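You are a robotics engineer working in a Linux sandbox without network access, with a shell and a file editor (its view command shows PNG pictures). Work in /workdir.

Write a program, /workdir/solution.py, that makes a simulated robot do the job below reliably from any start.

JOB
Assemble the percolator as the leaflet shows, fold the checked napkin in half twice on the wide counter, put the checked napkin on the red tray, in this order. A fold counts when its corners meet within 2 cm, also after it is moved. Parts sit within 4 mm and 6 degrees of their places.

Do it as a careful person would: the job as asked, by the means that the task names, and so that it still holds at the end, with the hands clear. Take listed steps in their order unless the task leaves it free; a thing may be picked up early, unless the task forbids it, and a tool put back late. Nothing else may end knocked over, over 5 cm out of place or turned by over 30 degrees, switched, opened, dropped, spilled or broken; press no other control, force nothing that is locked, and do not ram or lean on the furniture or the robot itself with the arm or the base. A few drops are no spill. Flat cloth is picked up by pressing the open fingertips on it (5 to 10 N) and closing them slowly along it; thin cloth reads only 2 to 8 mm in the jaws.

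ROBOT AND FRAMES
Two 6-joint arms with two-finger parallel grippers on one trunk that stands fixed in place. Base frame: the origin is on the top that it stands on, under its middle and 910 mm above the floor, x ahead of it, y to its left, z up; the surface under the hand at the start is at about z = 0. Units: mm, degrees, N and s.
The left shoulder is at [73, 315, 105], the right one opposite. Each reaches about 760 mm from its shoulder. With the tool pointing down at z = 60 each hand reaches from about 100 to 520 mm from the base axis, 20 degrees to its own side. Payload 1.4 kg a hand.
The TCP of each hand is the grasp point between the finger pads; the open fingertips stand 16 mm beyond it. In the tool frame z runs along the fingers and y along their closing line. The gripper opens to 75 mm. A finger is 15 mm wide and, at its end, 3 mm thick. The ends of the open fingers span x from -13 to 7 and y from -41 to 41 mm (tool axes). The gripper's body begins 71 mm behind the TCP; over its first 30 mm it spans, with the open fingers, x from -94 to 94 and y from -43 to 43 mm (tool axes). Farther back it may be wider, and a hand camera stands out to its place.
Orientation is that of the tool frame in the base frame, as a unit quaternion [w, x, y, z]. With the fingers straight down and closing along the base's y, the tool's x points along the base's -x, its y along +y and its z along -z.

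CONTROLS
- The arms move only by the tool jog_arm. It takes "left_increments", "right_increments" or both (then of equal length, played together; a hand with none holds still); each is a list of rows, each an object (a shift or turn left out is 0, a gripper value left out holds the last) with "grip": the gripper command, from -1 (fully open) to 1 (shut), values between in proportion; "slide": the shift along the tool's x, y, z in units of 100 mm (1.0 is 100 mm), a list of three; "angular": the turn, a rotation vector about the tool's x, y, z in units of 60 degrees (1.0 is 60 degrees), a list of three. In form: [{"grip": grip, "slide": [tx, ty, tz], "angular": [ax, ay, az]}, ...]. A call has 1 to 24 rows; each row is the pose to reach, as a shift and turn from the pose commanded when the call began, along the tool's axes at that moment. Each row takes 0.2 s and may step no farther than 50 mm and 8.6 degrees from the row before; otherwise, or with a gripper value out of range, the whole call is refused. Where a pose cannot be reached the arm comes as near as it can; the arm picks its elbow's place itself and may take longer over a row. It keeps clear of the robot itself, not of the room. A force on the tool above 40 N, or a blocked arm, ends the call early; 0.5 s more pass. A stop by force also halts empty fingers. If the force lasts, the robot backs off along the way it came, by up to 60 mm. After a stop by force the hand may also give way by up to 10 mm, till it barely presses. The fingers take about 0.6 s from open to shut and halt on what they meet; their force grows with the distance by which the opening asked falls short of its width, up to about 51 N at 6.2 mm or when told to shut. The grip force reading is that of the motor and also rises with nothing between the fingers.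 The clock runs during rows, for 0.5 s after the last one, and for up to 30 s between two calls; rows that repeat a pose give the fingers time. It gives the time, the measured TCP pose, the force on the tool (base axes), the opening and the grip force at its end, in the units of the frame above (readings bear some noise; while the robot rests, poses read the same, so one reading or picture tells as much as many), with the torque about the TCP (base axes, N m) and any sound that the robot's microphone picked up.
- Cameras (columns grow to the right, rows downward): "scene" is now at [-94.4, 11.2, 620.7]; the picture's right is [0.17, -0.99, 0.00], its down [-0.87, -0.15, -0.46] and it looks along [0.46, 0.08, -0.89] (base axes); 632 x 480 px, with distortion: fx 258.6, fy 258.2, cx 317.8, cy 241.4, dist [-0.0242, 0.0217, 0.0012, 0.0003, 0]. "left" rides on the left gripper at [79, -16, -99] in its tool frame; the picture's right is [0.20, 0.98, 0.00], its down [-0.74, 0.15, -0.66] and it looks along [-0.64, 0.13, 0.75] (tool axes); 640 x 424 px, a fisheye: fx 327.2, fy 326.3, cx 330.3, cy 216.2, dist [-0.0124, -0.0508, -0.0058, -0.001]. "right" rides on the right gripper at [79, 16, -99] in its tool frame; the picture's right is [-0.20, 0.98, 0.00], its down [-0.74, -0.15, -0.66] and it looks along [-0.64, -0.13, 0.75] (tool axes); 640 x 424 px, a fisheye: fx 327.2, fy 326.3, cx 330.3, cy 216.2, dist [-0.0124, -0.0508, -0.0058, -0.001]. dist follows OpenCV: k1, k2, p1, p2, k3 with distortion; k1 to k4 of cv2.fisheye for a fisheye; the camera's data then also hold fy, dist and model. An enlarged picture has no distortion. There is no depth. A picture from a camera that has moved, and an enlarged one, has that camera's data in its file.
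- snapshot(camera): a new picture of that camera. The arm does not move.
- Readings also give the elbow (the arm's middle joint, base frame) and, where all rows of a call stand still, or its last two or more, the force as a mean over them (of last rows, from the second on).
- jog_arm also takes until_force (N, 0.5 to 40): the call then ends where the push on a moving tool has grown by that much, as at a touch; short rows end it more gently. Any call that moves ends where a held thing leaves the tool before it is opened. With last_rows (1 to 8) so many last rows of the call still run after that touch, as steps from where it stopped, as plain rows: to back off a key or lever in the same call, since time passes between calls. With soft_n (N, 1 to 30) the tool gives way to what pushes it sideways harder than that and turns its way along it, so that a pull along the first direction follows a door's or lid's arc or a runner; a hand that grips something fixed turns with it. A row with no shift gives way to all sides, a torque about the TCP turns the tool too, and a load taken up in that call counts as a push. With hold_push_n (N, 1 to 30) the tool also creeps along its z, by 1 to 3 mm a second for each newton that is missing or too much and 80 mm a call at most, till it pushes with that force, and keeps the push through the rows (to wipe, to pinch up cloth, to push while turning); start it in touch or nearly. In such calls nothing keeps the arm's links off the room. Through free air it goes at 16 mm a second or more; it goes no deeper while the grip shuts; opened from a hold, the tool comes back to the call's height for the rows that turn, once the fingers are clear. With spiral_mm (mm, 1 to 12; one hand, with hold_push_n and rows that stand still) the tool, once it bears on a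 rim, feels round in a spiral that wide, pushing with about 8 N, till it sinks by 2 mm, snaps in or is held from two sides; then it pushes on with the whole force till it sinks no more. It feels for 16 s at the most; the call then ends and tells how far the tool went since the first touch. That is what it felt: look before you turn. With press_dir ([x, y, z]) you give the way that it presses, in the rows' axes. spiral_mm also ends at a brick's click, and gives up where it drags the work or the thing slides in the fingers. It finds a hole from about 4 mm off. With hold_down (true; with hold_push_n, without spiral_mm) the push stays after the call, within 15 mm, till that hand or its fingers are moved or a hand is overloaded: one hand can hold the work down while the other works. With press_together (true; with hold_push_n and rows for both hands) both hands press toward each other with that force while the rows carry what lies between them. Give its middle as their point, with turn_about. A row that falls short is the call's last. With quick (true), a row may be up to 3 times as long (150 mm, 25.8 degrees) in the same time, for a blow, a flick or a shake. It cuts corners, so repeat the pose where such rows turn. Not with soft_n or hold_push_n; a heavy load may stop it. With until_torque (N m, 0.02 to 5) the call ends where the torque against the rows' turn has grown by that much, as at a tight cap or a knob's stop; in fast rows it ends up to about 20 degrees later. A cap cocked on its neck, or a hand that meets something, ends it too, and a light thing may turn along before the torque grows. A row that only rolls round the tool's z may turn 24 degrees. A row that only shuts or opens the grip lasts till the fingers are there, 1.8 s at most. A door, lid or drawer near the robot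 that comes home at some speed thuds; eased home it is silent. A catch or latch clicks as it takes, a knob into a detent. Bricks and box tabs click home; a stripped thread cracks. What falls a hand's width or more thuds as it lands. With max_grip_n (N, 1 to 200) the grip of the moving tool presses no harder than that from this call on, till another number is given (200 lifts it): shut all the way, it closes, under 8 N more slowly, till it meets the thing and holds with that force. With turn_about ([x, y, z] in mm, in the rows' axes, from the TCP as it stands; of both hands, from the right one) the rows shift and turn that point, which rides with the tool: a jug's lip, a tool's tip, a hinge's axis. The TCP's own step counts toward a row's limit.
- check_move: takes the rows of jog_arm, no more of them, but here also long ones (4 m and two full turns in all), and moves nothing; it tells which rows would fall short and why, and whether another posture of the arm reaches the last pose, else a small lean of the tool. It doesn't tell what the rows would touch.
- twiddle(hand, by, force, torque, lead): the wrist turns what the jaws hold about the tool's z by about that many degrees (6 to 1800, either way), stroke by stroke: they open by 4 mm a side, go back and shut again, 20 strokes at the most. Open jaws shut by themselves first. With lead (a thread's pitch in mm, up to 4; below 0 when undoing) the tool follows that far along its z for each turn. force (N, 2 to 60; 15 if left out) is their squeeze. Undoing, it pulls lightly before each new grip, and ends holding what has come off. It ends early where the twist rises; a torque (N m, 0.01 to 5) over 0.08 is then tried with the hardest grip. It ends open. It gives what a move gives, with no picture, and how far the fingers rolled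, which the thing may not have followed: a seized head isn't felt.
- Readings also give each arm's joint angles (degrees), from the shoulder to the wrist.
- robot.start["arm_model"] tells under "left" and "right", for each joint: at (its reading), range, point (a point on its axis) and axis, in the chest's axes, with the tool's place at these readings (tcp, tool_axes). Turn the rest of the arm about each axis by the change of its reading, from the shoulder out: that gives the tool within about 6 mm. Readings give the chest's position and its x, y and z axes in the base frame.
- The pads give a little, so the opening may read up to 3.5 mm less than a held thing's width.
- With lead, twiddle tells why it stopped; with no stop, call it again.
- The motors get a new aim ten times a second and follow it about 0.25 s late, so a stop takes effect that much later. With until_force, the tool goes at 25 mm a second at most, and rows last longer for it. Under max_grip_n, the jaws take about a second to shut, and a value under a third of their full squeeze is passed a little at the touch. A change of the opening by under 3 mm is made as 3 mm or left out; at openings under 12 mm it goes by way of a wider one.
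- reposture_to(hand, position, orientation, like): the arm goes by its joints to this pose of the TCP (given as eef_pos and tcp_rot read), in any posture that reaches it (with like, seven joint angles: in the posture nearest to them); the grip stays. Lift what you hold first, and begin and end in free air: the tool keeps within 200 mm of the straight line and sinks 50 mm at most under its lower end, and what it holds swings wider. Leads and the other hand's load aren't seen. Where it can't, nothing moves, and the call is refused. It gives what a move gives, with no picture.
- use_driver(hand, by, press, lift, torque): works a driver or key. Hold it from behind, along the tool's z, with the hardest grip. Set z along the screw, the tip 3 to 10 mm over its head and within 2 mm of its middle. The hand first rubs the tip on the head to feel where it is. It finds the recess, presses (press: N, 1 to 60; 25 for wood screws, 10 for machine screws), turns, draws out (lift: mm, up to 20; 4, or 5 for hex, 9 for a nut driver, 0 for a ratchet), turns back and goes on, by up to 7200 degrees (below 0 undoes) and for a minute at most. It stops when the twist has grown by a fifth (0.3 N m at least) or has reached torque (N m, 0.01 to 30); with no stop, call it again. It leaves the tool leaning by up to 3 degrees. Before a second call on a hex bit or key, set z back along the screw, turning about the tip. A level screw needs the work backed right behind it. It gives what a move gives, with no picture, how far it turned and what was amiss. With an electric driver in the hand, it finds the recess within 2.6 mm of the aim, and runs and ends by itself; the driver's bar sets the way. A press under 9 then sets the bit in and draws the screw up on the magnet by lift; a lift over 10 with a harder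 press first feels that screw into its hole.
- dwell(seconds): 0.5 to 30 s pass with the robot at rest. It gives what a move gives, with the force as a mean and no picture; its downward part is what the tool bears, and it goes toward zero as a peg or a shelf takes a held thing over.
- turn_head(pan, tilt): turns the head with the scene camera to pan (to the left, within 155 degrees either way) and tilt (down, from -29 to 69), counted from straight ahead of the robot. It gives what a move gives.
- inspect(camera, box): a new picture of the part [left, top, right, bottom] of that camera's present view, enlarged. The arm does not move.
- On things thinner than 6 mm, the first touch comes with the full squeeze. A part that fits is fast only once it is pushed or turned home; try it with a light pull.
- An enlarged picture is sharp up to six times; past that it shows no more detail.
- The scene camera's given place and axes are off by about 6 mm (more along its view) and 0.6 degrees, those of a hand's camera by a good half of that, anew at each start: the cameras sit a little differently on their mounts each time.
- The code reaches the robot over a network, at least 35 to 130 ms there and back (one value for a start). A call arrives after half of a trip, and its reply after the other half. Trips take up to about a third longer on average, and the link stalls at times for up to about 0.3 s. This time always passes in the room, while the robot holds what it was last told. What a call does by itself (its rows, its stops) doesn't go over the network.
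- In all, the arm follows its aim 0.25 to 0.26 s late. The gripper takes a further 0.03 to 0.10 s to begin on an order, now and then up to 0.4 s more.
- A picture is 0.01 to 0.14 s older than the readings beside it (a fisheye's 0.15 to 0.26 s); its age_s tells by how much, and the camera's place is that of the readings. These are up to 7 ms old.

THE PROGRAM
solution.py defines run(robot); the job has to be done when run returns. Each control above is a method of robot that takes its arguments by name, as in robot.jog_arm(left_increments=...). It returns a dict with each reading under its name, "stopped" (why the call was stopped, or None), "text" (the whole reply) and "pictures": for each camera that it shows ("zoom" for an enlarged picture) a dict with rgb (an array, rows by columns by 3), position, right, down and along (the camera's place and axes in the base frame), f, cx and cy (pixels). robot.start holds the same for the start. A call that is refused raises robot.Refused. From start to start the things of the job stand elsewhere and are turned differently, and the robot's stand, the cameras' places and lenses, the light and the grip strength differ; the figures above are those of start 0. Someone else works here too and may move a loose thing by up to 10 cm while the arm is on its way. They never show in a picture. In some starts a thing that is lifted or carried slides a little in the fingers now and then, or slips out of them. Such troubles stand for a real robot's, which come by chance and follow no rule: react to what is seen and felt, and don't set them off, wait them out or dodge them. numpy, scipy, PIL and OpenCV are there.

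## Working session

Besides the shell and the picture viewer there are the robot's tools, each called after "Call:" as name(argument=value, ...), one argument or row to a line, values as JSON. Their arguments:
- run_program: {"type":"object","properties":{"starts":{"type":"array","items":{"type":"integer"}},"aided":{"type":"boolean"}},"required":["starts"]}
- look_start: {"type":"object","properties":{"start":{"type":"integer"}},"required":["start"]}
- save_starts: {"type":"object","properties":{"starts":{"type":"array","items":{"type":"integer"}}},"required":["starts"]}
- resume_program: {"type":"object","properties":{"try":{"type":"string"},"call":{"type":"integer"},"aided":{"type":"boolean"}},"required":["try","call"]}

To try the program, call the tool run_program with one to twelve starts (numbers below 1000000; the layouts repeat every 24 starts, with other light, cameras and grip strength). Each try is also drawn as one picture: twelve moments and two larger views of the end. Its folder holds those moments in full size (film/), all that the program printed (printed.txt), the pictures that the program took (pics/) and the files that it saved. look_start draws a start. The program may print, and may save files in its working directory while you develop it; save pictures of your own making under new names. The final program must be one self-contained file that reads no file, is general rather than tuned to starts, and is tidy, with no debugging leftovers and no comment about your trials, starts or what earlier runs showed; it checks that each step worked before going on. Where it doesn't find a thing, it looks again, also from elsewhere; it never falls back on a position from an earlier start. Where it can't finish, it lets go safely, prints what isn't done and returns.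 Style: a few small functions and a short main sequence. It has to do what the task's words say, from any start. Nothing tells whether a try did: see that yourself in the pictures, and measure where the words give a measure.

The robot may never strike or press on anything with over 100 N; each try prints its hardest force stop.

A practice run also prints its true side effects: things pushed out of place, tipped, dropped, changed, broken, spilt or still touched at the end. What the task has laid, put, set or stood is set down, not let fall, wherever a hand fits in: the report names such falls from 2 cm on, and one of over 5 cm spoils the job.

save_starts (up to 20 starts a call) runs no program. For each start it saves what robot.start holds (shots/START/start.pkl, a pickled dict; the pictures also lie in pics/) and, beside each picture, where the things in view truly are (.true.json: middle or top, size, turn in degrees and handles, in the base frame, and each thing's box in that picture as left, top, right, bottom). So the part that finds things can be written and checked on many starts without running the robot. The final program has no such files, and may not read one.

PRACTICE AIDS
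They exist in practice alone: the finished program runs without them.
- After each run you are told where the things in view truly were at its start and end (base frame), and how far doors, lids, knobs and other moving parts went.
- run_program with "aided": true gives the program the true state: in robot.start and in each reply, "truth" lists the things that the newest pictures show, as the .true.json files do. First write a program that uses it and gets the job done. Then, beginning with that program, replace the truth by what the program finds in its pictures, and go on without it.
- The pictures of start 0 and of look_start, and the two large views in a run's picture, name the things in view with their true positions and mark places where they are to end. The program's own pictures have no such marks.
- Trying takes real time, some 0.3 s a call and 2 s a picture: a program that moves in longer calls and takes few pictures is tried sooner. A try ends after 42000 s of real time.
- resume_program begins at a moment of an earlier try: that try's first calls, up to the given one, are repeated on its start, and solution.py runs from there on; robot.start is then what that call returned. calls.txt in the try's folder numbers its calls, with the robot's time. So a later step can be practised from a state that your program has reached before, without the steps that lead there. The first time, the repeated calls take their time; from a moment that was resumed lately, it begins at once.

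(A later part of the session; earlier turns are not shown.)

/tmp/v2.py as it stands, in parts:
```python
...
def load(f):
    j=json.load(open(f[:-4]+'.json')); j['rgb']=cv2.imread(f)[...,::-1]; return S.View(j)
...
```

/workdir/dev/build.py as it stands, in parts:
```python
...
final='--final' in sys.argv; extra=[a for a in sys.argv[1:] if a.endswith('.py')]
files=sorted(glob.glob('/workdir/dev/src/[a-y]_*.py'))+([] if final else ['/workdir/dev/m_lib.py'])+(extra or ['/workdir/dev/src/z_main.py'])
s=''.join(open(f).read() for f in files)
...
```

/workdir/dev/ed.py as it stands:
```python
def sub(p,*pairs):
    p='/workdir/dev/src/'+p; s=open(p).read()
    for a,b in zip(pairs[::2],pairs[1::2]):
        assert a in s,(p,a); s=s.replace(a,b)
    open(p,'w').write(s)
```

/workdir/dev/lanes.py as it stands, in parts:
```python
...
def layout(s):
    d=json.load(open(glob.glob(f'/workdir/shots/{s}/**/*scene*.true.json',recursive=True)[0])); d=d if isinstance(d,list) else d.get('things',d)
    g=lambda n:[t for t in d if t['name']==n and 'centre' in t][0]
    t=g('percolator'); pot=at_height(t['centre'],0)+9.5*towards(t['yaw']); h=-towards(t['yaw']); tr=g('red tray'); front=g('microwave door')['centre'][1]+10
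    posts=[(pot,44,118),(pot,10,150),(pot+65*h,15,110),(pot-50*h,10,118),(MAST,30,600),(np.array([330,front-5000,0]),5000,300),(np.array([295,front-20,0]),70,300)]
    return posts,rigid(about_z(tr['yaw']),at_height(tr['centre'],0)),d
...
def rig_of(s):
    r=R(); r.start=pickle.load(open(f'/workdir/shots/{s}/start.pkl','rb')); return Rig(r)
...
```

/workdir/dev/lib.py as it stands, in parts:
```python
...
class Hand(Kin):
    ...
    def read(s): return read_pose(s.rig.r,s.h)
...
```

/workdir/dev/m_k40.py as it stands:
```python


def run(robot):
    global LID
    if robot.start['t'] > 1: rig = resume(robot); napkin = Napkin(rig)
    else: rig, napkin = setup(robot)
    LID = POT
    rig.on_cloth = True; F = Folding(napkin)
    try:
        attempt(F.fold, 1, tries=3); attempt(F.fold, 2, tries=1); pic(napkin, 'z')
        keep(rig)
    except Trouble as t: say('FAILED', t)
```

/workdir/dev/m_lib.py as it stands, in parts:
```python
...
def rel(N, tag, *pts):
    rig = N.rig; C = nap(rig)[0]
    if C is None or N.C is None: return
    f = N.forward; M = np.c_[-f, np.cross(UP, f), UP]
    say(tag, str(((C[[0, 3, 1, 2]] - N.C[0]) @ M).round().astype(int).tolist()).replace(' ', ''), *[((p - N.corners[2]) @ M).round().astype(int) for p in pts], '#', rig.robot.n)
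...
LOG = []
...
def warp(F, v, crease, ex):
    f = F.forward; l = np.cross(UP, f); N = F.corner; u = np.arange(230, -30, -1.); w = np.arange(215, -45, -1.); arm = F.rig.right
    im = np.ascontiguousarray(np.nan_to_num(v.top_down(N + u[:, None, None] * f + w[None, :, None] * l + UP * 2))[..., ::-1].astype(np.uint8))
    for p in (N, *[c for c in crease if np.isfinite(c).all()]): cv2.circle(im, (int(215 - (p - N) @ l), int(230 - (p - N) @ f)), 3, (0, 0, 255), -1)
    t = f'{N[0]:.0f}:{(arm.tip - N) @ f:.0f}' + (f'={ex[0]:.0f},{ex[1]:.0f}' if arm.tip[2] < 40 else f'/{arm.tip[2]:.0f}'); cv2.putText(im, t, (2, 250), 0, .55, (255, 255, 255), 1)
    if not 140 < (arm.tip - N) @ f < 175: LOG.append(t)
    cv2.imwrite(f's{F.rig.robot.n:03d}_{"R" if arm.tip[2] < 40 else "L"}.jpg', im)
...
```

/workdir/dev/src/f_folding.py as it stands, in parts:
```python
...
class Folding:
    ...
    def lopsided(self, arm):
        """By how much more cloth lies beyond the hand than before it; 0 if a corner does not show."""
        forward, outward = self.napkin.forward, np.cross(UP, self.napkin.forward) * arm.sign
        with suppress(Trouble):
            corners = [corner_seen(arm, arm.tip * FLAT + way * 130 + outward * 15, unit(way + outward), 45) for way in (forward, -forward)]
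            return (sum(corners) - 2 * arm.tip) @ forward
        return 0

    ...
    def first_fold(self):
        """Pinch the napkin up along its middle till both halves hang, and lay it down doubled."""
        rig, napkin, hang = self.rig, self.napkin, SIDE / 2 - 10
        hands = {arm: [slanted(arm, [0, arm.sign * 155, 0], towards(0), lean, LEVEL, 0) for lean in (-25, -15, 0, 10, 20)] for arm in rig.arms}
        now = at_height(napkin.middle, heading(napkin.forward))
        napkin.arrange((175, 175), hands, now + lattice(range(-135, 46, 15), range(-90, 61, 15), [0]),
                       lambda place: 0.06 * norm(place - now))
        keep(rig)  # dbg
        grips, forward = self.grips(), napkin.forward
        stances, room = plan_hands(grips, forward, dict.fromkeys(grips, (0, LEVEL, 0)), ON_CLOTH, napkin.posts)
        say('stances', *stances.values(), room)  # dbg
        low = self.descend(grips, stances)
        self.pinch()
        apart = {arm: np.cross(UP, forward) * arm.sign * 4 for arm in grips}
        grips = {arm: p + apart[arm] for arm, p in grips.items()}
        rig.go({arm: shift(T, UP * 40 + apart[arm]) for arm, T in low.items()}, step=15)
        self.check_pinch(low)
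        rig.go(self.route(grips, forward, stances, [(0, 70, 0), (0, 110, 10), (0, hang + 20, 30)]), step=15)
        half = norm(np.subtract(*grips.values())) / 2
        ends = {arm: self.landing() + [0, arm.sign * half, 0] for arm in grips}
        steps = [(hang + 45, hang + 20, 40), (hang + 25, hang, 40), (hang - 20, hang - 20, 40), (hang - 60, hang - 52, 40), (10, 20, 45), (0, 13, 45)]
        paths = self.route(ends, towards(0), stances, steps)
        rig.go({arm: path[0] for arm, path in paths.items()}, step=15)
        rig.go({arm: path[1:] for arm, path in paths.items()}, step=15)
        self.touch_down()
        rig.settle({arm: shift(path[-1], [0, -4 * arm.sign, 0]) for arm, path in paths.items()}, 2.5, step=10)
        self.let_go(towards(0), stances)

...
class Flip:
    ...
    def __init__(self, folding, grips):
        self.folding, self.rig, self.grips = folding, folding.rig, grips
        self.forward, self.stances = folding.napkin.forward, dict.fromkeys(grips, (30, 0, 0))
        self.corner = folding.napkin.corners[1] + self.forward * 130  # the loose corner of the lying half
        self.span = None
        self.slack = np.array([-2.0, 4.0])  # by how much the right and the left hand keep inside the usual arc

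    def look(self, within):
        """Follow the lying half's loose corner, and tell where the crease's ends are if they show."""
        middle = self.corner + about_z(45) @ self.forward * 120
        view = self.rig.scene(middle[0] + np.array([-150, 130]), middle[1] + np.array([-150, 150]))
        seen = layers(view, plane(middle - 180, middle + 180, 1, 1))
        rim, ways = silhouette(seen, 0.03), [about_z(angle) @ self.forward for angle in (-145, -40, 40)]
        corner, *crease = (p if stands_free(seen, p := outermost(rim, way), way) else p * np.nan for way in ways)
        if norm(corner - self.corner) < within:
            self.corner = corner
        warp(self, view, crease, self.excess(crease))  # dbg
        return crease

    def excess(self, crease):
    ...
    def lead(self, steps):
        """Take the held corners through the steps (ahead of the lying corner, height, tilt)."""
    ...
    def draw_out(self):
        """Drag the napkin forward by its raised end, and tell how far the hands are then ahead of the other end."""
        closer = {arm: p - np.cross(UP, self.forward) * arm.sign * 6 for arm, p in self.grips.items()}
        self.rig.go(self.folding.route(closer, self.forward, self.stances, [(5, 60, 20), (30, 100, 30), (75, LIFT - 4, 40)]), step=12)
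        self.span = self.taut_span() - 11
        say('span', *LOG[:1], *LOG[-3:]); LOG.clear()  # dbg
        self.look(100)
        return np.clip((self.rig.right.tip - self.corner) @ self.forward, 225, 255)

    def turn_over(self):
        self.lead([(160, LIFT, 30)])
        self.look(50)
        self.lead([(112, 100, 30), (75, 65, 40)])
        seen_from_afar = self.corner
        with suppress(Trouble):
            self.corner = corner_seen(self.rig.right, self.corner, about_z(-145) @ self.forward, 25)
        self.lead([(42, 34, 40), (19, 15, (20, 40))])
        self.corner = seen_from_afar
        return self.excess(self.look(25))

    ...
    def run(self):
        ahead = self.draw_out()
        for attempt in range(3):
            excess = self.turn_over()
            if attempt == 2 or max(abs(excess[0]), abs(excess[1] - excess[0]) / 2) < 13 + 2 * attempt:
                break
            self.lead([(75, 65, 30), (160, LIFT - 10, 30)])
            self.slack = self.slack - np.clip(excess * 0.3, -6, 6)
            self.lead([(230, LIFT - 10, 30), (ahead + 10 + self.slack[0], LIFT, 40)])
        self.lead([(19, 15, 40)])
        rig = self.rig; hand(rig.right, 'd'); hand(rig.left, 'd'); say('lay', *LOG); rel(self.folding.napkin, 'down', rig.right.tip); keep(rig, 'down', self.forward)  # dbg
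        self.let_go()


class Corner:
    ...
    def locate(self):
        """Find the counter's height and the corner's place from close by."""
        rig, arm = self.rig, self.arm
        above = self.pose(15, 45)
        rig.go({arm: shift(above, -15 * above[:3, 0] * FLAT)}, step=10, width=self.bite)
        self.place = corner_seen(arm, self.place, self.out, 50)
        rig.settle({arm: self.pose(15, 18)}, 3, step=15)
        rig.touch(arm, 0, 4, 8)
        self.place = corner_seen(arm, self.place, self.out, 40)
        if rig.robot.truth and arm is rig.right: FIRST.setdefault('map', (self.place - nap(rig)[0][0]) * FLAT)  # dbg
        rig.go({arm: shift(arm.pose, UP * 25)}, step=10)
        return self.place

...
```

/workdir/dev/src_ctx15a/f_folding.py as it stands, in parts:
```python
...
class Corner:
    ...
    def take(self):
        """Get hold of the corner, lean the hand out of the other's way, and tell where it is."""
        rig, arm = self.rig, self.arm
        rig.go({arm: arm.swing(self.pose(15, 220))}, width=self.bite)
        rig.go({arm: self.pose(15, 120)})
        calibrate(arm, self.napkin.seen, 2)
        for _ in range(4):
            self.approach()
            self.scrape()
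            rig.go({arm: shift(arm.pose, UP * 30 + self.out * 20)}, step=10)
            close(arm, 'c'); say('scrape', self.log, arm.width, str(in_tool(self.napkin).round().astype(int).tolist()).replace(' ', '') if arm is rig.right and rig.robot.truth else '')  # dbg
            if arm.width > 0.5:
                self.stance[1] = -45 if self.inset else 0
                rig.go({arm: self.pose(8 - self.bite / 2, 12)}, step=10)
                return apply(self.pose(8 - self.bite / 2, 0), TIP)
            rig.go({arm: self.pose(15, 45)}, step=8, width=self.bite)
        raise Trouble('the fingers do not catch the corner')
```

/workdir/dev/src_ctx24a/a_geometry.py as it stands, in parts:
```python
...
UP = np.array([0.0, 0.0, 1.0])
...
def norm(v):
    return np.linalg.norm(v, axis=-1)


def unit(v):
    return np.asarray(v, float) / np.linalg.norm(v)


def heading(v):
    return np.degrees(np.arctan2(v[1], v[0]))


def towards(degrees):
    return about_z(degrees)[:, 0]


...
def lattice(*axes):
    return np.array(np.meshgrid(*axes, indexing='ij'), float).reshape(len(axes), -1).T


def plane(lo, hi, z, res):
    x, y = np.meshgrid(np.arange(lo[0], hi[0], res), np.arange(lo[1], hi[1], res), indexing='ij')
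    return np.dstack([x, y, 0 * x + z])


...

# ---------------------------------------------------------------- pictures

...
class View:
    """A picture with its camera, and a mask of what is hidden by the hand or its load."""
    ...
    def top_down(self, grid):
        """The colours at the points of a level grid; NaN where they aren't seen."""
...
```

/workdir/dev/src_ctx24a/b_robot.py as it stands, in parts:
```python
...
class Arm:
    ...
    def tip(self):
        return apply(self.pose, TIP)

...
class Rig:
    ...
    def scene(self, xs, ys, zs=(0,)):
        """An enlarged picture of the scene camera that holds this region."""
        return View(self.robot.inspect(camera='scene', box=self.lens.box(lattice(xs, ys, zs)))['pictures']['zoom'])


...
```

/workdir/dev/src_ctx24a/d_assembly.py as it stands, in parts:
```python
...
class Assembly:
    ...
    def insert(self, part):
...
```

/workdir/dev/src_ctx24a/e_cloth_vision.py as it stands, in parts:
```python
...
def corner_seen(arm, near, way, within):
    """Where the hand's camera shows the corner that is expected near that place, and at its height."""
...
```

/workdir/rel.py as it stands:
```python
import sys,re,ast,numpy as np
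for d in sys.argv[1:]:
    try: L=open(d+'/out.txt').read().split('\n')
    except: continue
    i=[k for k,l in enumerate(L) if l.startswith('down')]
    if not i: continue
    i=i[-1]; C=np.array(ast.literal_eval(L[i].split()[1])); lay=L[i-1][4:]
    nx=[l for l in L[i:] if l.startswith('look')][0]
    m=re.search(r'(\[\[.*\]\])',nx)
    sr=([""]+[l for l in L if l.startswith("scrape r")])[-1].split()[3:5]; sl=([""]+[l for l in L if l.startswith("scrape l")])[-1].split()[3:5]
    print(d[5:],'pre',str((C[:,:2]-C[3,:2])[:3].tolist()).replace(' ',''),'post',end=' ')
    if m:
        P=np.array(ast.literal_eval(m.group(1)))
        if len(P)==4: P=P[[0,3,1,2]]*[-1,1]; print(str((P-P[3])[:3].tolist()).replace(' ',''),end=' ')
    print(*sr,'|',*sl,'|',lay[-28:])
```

View /workdir/pics/m.png

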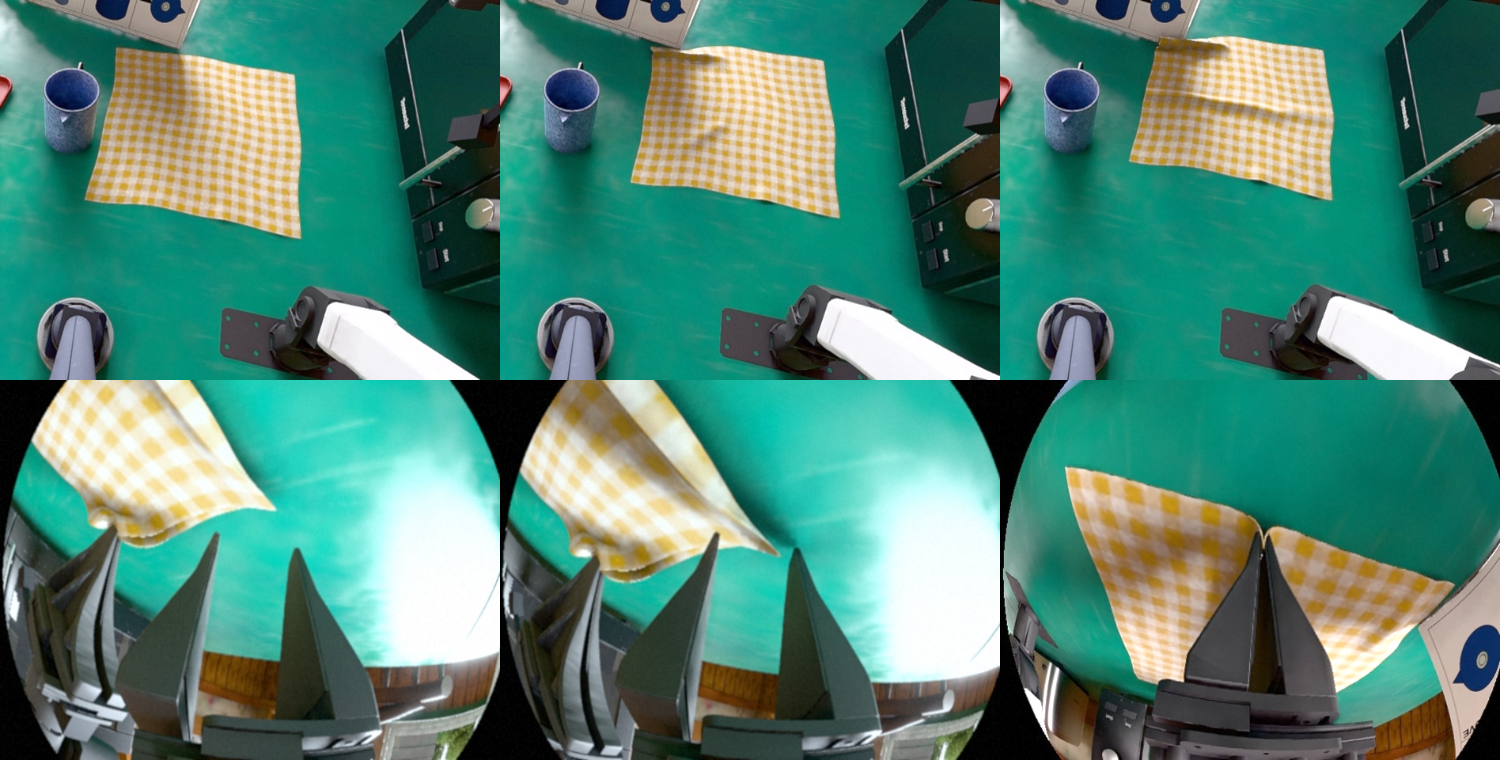

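```bash
cd /workdir && python3 - <<'E'
import json,glob,numpy as np
seen={}
for d in sorted(glob.glob('shots/*'),key=lambda s:int(s.split('/')[1])):
    n=int(d.split('/')[1])
    if n%24 in seen: continue
    f=glob.glob(d+'/**/*scene.true.json',recursive=True)
    if not f: continue
    T=json.load(open(f[0])); T=T if isinstance(T,list) else T.get('things',T)
    g={t['name']:t for t in T}; seen[n%24]=1
    if n==0 or len(seen)==1: print(list(g)); print({k:v for k,v in [t for t in T if 'leaf' in t['name']][0].items()})
    L=[t for t in T if 'leaf' in t['name']]; P=[t for t in T if 'pot' in t['name'] or t['name']=='percolator']
    c=lambda t:np.round(t.get('middle',t.get('centre',t.get('top')))).astype(int).tolist()[:2]
    print(n%24,c(g['checked napkin']),[c(p) for p in P][:1],[(c(t),round(t.get('turn',t.get('yaw',0)))) for t in L])
E
cat dev/rooms.py | head -40
```

```text
['percolator', 'pump stem', 'coil spring', 'coffee strainer', 'spreader disc', 'percolator lid', 'checked napkin', 'wide counter', 'red tray', 'microwave door', 'microwave time dial', 'microwave stop button', 'microwave start button', 'orange t-shirt', 'microwave turntable']
import sys; sys.path.insert(0,'/workdir/dev')
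from lanes import *
def one(s):
    posts,tray,d=layout(s); rig=rig_of(s); L=[]; S.say=lambda *a: L.append(a)
    A=Assembly(rig); A.pot=posts[0][0]
    for part in PARTS:
        t=[t for t in d if t['name'].endswith(part.name) and 'centre' in t]
        if t:
            with suppress(Trouble): A.choose_grasp(part,at_height(t[0]['centre'],4))
    out=f'{s} '+' '.join(f'{a[2][0]:.0f}' for a in L); L.clear()
    N=Napkin(rig); N.posts=posts; F=Folding(N)
    def stop(*a): raise Trouble()
    N.slide=stop; S.keep=stop
    N.corners=np.array([t for t in d if t['name']=='checked napkin'][0]['own_corners'])*FLAT
    with suppress(Trouble): F.first_fold()
    N.corners=np.array([[270,20,0],[270,-320,0],[440,-320,0],[440,20,0.]])
    with suppress(Trouble): F.second_fold()
    return out+' | '+' | '.join(' '.join(map(str,a[4:])) for a in L)
if __name__=='__main__':
    with Pool(2) as p: print('\n'.join(p.map(one,range(24))))Traceback (most recent call last):
  File "<stdin>", line 10, in <module>
IndexError: list index out of range
```

```bash
cd /workdir && head -30 dev/lanes.py | cut -c1-220; cat > /tmp/leaf.py <<'E'
import sys; sys.path.insert(0,'/workdir/dev')
from lanes import *
ims=[]
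for s in range(24):
    posts,tray,d=layout(s); rig=rig_of(s); v=View(rig.robot.start['pictures']['scene'])
    g=plane((100,-500),(720,150),0,2.5); im=np.nan_to_num(v.top_down(g))[::-1,::-1,::-1].astype(np.uint8).copy()
    im[(720-595)*2//5,::4]=(0,0,255); im[::4,(150+90)*2//5]=(0,0,255); cv2.putText(im,str(s),(2,240),0,.5,(0,0,255),2); ims.append(cv2.resize(im,(230,220)))
cv2.imwrite('/workdir/pics/m.png',np.vstack([np.hstack(ims[i:i+8]) for i in (0,8,16)]))
E
python3 /tmp/leaf.py
```

```text
import sys,json,glob,pickle; sys.path.insert(0,'/workdir')
import solution as S
from solution import *
from multiprocessing import Pool
def layout(s):
    d=json.load(open(glob.glob(f'/workdir/shots/{s}/**/*scene*.true.json',recursive=True)[0])); d=d if isinstance(d,list) else d.get('things',d)
    g=lambda n:[t for t in d if t['name']==n and 'centre' in t][0]
    t=g('percolator'); pot=at_height(t['centre'],0)+9.5*towards(t['yaw']); h=-towards(t['yaw']); tr=g('red tray'); front=g('microwave door')['centre'][1]+10
    posts=[(pot,44,118),(pot,10,150),(pot+65*h,15,110),(pot-50*h,10,118),(MAST,30,600),(np.array([330,front-5000,0]),5000,300),(np.array([295,front-20,0]),70,300)]
    return posts,rigid(about_z(tr['yaw']),at_height(tr['centre'],0)),d
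class R: pass
def rig_of(s):
    r=R(); r.start=pickle.load(open(f'/workdir/shots/{s}/start.pkl','rb')); return Rig(r)
def one(s):
    posts,tray,_=layout(s); rig=rig_of(s); N=Napkin(rig); N.posts=posts; B=N.barriers
    path=plan_lane(np.array([270.,-150,8]),tray,B,rig.left.base); e=path[-1]
    tow=np.array([towed(e,tray[:3,3],f) for f in np.linspace(0,1,20)]); way=towards(e[2]+45); g=e*FLAT+way*110
    hand=max(rig.left.clearance(tips_at(g,e[2]+45+a,l),posts)[0] for a in (-90,90) for l in (0,-15,15,-30,30))
    return f'{s} pot {posts[0][0][:2].round()} tray {tray[:2,3].round()} end {e.round()} slide {oblong_room(path,(90,90),B).min():.0f} tow {oblong_room(tow,(90,90),B).min():.0f} turn {tow[-1,2]-e[2]:.0f} r {norm(g-rig.le
if __name__=='__main__':
    with Pool(4) as p: print('\n'.join(p.map(one,range(24))))
```

View /workdir/pics/m.png

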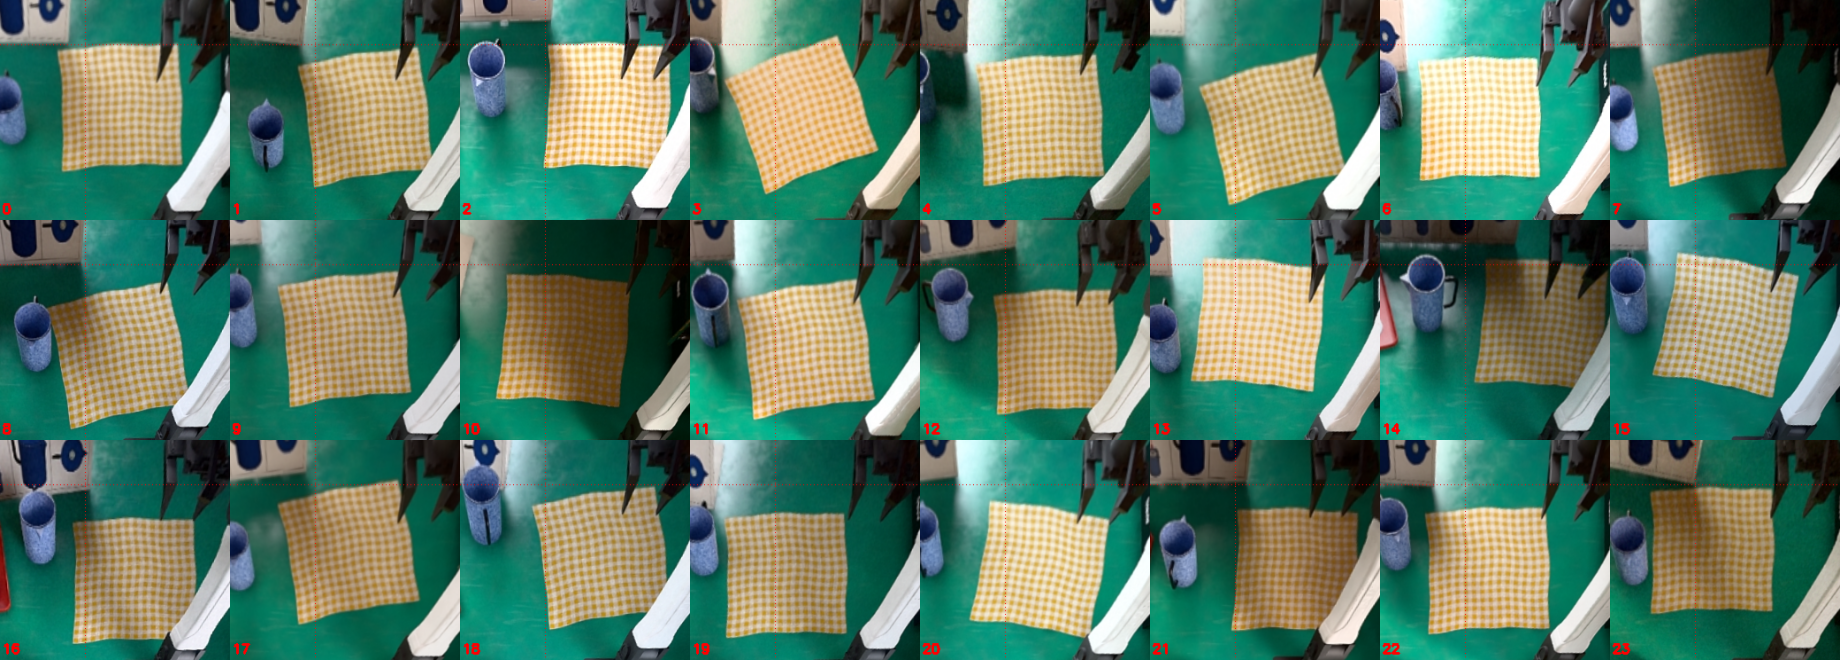

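```bash
cd /workdir && cp -r dev/src dev/src_ctx25a && python3 dev/rooms.py | cut -d'|' -f2 > /tmp/r0.txt; python3 - <<'E'
import sys; sys.path.insert(0,'dev')
from ed import sub
sub('f_folding.py',"lattice(range(-135, 46, 15), range(-90, 61, 15), [0])","lattice(range(-150, 1, 15), range(-120, 61, 15), [0])")
E
python3 dev/build.py dev/m_k40.py; python3 dev/rooms.py | cut -d'|' -f2 > /tmp/r1.txt; paste <(seq 0 23) /tmp/r0.txt <(cut -d'>' -f2 /tmp/r1.txt)
```

```text
1838 lines
0	 -3 > 387 -247 1 16 	 387 -247 1 16 
1	 -20 > 430 -226 8 16 	 370 -301 8 6 
2	 -31 > 317 -234 -2 14 	 317 -234 -2 14 
3	 20 > 386 -164 20 20 	 386 -164 20 20 
4	 20 > 370 -198 3 20 	 370 -198 3 20 
5	 19 > 348 -195 14 19 	 348 -195 14 19 
6	 -22 > 290 -142 0 15 	 290 -142 0 15 
7	 -21 > 280 -159 8 16 	 280 -159 8 16 
8	 -19 > 280 -251 10 16 	 280 -251 10 16 
9	 -9 > 355 -189 6 18 	 355 -189 6 18 
10	 20 > 369 -138 -4 20 	 369 -138 -4 20 
11	 -14 > 320 -206 7 17 	 320 -206 7 17 
12	 6 > 339 -243 1 18 	 339 -243 1 18 
13	 14 > 436 -166 -5 18 	 421 -151 -5 17 
14	 -199 > 311 -282 -5 13 	 311 -282 -5 13 
15	 -35 > 297 -212 -11 2 	 297 -212 -11 2 
16	 3 > 303 -245 0 19 	 303 -245 0 19 
17	 0 > 380 -207 10 17 	 380 -207 10 17 
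18	 19 > 371 -252 7 19 	 371 -252 7 19 
19	 -3 > 291 -127 0 18 	 291 -127 0 18 
20	 7 > 403 -230 -9 15 	 298 -215 -9 11 
21	 -14 > 291 -293 -2 14 	 291 -293 -2 14 
22	 -22 > 291 -143 2 17 	 291 -143 2 17 
23	 -13 > 440 -127 0 6 	 275 -172 0 4 
```

```bash
cd /workdir && python3 - <<'E'
import sys; sys.path.insert(0,'dev')
from ed import sub
sub('f_folding.py',
'''        """Follow the lying half's loose corner, and tell where the crease's ends are if they show."""''',
'''        """Follow the lying half by its near corners, and tell where the crease's ends are if they show."""''',
'''for angle in (-145, -40, 40)]
        corner, *crease = (''','''for angle in (-145, 135, -40, 40)]
        corner, other, *crease = (''',
'''            self.corner = corner
        warp(''','''            self.corner = corner
        if abs(norm(other - corner) - 165) < 12:
            self.forward = towards(heading(other - corner) - 93)
        warp(''',
'''np.array([-2.0, 4.0])''','''np.array([-2.0, 3.0])''',
'''closer = {arm: p - np.cross(UP, self.forward) * arm.sign * 6 for''','''closer = {arm: p - np.cross(UP, self.forward) * (arm.sign * 6 + 14) for''',
'''[(112, 100, 30), (75, 65, 40)]''','''[(110, 100, 30), (70, 66, 40)]''',
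'''[(42, 34, 40), (19, 15, (20, 40))]''','''[(38, 35, 40), (17, 15, (20, 40))]''',
'''self.lead([(19, 15, 40)])''','''self.lead([(15, 15, 40)])''',
'''        self.place = corner_seen(arm, self.place, self.out, 40)
''','''        with suppress(Trouble):
            self.place = corner_seen(arm, self.place, self.out, 40)
''',
'''unit(way + outward), 45) for''','''unit(way + outward), 60) for''')
E
python3 - <<'E'
s=open('/workdir/dev/m_lib.py').read()
s=s.replace("t = f'{N[0]:.0f}:{(arm.tip - N) @ f:.0f}' +","t = f'{heading(f) - heading(F.folding.napkin.forward):+.0f}@{N[0]:.0f}:{(arm.tip - N) @ f:.0f},{(arm.tip - N) @ l:.0f}' +").replace("else f'/{arm.tip[2]:.0f}')","else '')").replace("    if not 140 < (arm.tip - N) @ f < 175: LOG.append(t)","    LOG.append(t)")
open('/workdir/dev/m_lib.py','w').write(s)
s=open('/workdir/rel.py').read().replace("lay[-28:]","lay[-60:]"); open('/workdir/rel.py','w').write(s)
E
python3 dev/build.py dev/m_k40.py
```

```text
1841 lines
```

Call:
run_program(
  starts=[215,205,167,214,194,168,145,159,164,177,171,176],
  aided=true,
)

```text
start 215: the program ran to its end; ended at 319 s after 234 calls; force stops 0; side effects: none; picture: runs/168_start215/film.png
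truly, at the start (base frame, mm): percolator middle [350.0, 80.0, 58.0], turned 179.0 degrees; pump stem middle [251.0, 299.0, 56.0], turned 170.0 degrees; coil spring middle [323.0, 344.0, 12.0], turned 170.0 degrees; coffee strainer middle [374.0, 272.0, 22.0], turned 170.0 degrees; spreader disc middle [396.0, 403.0, 10.0], turned 170.0 degrees; percolator lid middle [272.0, 415.0, 24.0], turned 170.0 degrees; checked napkin middle [400.0, -146.0, 0.0], its own corners [[220.0, 28.0, 1.0], [229.0, -316.0, 1.0], [571.0, -312.0, 1.0], [562.0, 31.0, 1.0]], 100% lying open; wide counter top [400.0, 70.0, 0.0], turned -90.0 degrees; red tray top [320.0, 348.0, 4.0], turned 170.0 degrees; red tray middle [320.0, 348.0, 6.0], turned 170.0 degrees; microwave door middle [481.0, -493.0, 144.0], turned to 0.0 degrees (shut 0.0, open 100.0); microwave time dial middle [236.0, -468.0, 149.0], turned to 0.0 degrees (shut 0.0, open 330.0); microwave stop button middle [258.0, -477.0, 47.0], slid to -0.0 (shut 0.0, open 2.0); microwave start button middle [214.0, -477.0, 47.0], slid to -0.0 (shut 0.0, open 2.0); percolator leaflet middle [717.0, 97.0, 133.0], turned -101.0 degrees; microwave turntable middle [472.0, -663.0, 49.0], turned to 0.0 degrees (shut 0.0, open 90.0)
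truly, at the end (base frame, mm): percolator middle [350.0, 80.0, 58.0], turned 179.0 degrees; pump stem middle [251.0, 299.0, 56.0], turned 170.0 degrees; coil spring middle [323.0, 344.0, 12.0], turned 170.0 degrees; coffee strainer middle [374.0, 272.0, 22.0], turned 170.0 degrees; spreader disc middle [396.0, 403.0, 10.0], turned 170.0 degrees; percolator lid middle [272.0, 415.0, 24.0], turned 170.0 degrees; checked napkin middle [377.0, -192.0, 5.0], its own corners [[299.0, -272.0, 11.0], [310.0, -276.0, 1.0], [299.0, -267.0, 1.0], [297.0, -270.0, 11.0]], 27% lying open; wide counter top [400.0, 70.0, 0.0], turned -90.0 degrees; red tray top [320.0, 348.0, 4.0], turned 170.0 degrees; microwave time dial middle [236.0, -468.0, 149.0], turned to 0.0 degrees (shut 0.0, open 330.0); microwave door middle [481.0, -493.0, 144.0], turned to 0.0 degrees (shut 0.0, open 100.0); glass dish middle [425.0, -678.0, 296.0], turned 180.0 degrees; microwave stop button middle [258.0, -477.0, 47.0], slid to -0.0 (shut 0.0, open 2.0); red tray middle [320.0, 348.0, 6.0], turned 170.0 degrees; microwave start button middle [214.0, -477.0, 47.0], slid to -0.0 (shut 0.0, open 2.0)
truly, parts that move: microwave door turns from 0 (shut) to 100 (open) degrees: 0 at the start, 0 to 0 on the way, 0 at the end; microwave time dial turns from 0 (shut) to 330 (open) degrees: 0 at the start, 0 to 0 on the way, 0 at the end; microwave stop button slides from 0 (shut) to 2 (open) mm: -0 at the start, -0 to -0 on the way, -0 at the end; microwave start button slides from 0 (shut) to 2 (open) mm: -0 at the start, -0 to -0 on the way, -0 at the end; microwave turntable turns from 0 (shut) to 90 (open) degrees: 0 at the start, 0 to 0 on the way, 0 at the end; toaster cancel button slides from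 0 (shut) to 2 (open) mm: -0 at the start, -0 to -0 on the way, -0 at the end; toaster lever slides from 0 (shut) to 76 (open) mm: -0 at the start, -0 to -0 on the way, -0 at the end; toaster browning dial turns from 0 (shut) to 250 (open) degrees: 100 at the start, 100 to 100 on the way, 100 at the end

start 205: the program ran to its end; ended at 291 s after 232 calls; force stops 0; side effects: none; picture: runs/168_start205/film.png
truly, at the start (base frame, mm): percolator middle [338.0, 90.0, 58.0], turned 171.0 degrees; pump stem middle [395.0, 305.0, 56.0], turned -78.0 degrees; coil spring middle [327.0, 356.0, 12.0], turned -78.0 degrees; coffee strainer middle [375.0, 429.0, 22.0], turned -78.0 degrees; spreader disc middle [245.0, 402.0, 10.0], turned -78.0 degrees; percolator lid middle [279.0, 283.0, 24.0], turned -78.0 degrees; checked napkin middle [426.0, -171.0, 0.0], its own corners [[266.0, 22.0, 1.0], [237.0, -320.0, 1.0], [577.0, -355.0, 1.0], [606.0, -14.0, 1.0]], 100% lying open; wide counter top [400.0, 70.0, 0.0], turned -90.0 degrees; red tray top [324.0, 351.0, 4.0], turned -78.0 degrees; microwave door middle [481.0, -493.0, 144.0], turned to 0.0 degrees (shut 0.0, open 100.0); red tray middle [324.0, 351.0, 6.0], turned -78.0 degrees; microwave time dial middle [236.0, -468.0, 149.0], turned to 0.0 degrees (shut 0.0, open 330.0); microwave stop button middle [258.0, -477.0, 47.0], slid to -0.0 (shut 0.0, open 2.0); microwave start button middle [214.0, -477.0, 47.0], slid to -0.0 (shut 0.0, open 2.0); orange t-shirt middle [195.0, 794.0, 2.0], its own corners (two of the hem, then the upper outer ends) [[362.0, 1025.0, 2.0], [29.0, 1025.0, 2.0], [-57.0, 679.0, 3.0], [447.0, 679.0, 3.0]], the middle of its top edge [195.0, 591.0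, 2.0], 100% lying open; microwave turntable middle [472.0, -663.0, 49.0], turned to 0.0 degrees (shut 0.0, open 90.0)
truly, at the end (base frame, mm): percolator middle [338.0, 90.0, 58.0], turned 171.0 degrees; pump stem middle [395.0, 305.0, 56.0], turned -78.0 degrees; coil spring middle [327.0, 356.0, 12.0], turned -78.0 degrees; coffee strainer middle [375.0, 429.0, 22.0], turned -78.0 degrees; spreader disc middle [245.0, 402.0, 10.0], turned -78.0 degrees; percolator lid middle [279.0, 283.0, 24.0], turned -78.0 degrees; checked napkin middle [337.0, -189.0, 2.0], its own corners [[515.0, -234.0, 1.0], [185.0, -276.0, 1.0], [162.0, -273.0, 1.0], [491.0, -261.0, 1.0]], 52% lying open; wide counter top [400.0, 70.0, 0.0], turned -90.0 degrees; red tray top [324.0, 351.0, 4.0], turned -78.0 degrees; microwave door middle [481.0, -493.0, 144.0], turned to 0.0 degrees (shut 0.0, open 100.0); microwave stop button middle [258.0, -477.0, 47.0], slid to -0.0 (shut 0.0, open 2.0); microwave time dial middle [236.0, -468.0, 149.0], turned to 0.0 degrees (shut 0.0, open 330.0); microwave start button middle [214.0, -477.0, 47.0], slid to -0.0 (shut 0.0, open 2.0); red tray middle [324.0, 351.0, 6.0], turned -78.0 degrees; microwave turntable middle [472.0, -663.0, 49.0], turned to 0.0 degrees (shut 0.0, open 90.0); back bar stool seat middle [873.0, -118.0, -181.0], turned to 0.0 degrees (shut -90.0, open 90.0)
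truly, parts that move: microwave door turns from 0 (shut) to 100 (open) degrees: 0 at the start, 0 to 0 on the way, 0 at the end; microwave time dial turns from 0 (shut) to 330 (open) degrees: 0 at the start, 0 to 0 on the way, 0 at the end; microwave stop button slides from 0 (shut) to 2 (open) mm: -0 at the start, -0 to -0 on the way, -0 at the end; microwave start button slides from 0 (shut) to 2 (open) mm: -0 at the start, -0 to -0 on the way, -0 at the end; microwave turntable turns from 0 (shut) to 90 (open) degrees: 0 at the start, 0 to 0 on the way, 0 at the end; toaster cancel button slides from 0 (shut) to 2 (open) mm: -0 at the start, -0 to -0 on the way, -0 at the end; toaster browning dial turns from 0 (shut) to 250 (open) degrees: 100 at the start, 100 to 100 on the way, 100 at the end; back bar stool seat turns from -90 (shut) to 90 (open) degrees: 0 at the start, 0 to 0 on the way, 0 at the end

start 167: the program ran to its end; ended at 320 s after 242 calls; force stops 0; side effects: none; picture: runs/168_start167/film.png
truly, at the start (base frame, mm): percolator middle [350.0, 80.0, 58.0], turned 179.0 degrees; pump stem middle [251.0, 299.0, 56.0], turned 170.0 degrees; coil spring middle [323.0, 344.0, 12.0], turned 170.0 degrees; coffee strainer middle [374.0, 272.0, 22.0], turned 170.0 degrees; spreader disc middle [396.0, 403.0, 10.0], turned 170.0 degrees; percolator lid middle [272.0, 415.0, 24.0], turned 170.0 degrees; checked napkin middle [400.0, -146.0, 0.0], its own corners [[220.0, 28.0, 1.0], [229.0, -316.0, 1.0], [571.0, -312.0, 1.0], [562.0, 31.0, 1.0]], 100% lying open; wide counter top [400.0, 70.0, 0.0], turned -90.0 degrees; red tray top [320.0, 348.0, 4.0], turned 170.0 degrees; red tray middle [320.0, 348.0, 6.0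], turned 170.0 degrees; microwave door middle [481.0, -493.0, 144.0], turned to 0.0 degrees (shut 0.0, open 100.0); microwave time dial middle [236.0, -468.0, 149.0], turned to 0.0 degrees (shut 0.0, open 330.0); microwave stop button middle [258.0, -477.0, 47.0], slid to -0.0 (shut 0.0, open 2.0); microwave start button middle [214.0, -477.0, 47.0], slid to -0.0 (shut 0.0, open 2.0); percolator leaflet middle [717.0, 97.0, 133.0], turned -101.0 degrees; microwave turntable middle [472.0, -663.0, 49.0], turned to 0.0 degrees (shut 0.0, open 90.0)
truly, at the end (base frame, mm): percolator middle [350.0, 80.0, 58.0], turned 179.0 degrees; pump stem middle [251.0, 299.0, 56.0], turned 170.0 degrees; coil spring middle [323.0, 344.0, 12.0], turned 170.0 degrees; coffee strainer middle [374.0, 272.0, 22.0], turned 170.0 degrees; spreader disc middle [396.0, 403.0, 10.0], turned 170.0 degrees; percolator lid middle [272.0, 415.0, 24.0], turned 170.0 degrees; checked napkin middle [363.0, -206.0, 5.0], its own corners [[287.0, -284.0, 4.0], [296.0, -290.0, 1.0], [286.0, -282.0, 2.0], [287.0, -284.0, 11.0]], 26% lying open; wide counter top [400.0, 70.0, 0.0], turned -90.0 degrees; red tray top [320.0, 348.0, 4.0], turned 170.0 degrees; microwave time dial middle [236.0, -468.0, 149.0], turned to 0.0 degrees (shut 0.0, open 330.0); microwave door middle [481.0, -493.0, 144.0], turned to 0.0 degrees (shut 0.0, open 100.0); microwave stop button middle [258.0, -477.0, 47.0], slid to -0.0 (shut 0.0, open 2.0); glass dish middle [425.0, -678.0, 296.0], turned 180.0 degrees; microwave start button middle [214.0, -477.0, 47.0], slid to -0.0 (shut 0.0, open 2.0); red tray middle [320.0, 348.0, 6.0], turned 170.0 degrees
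truly, parts that move: microwave door turns from 0 (shut) to 100 (open) degrees: 0 at the start, 0 to 0 on the way, 0 at the end; microwave time dial turns from 0 (shut) to 330 (open) degrees: 0 at the start, 0 to 0 on the way, 0 at the end; microwave stop button slides from 0 (shut) to 2 (open) mm: -0 at the start, -0 to -0 on the way, -0 at the end; microwave start button slides from 0 (shut) to 2 (open) mm: -0 at the start, -0 to -0 on the way, -0 at the end; microwave turntable turns from 0 (shut) to 90 (open) degrees: 0 at the start, 0 to 0 on the way, 0 at the end; toaster cancel button slides from 0 (shut) to 2 (open) mm: -0 at the start, -0 to -0 on the way, -0 at the end; toaster lever slides from 0 (shut) to 76 (open) mm: -0 at the start, -0 to -0 on the way, -0 at the end; toaster browning dial turns from 0 (shut) to 250 (open) degrees: 100 at the start, 100 to 100 on the way, 100 at the end

start 214: the program ran to its end; ended at 334 s after 253 calls; force stops 0; side effects: none; picture: runs/168_start214/film.png
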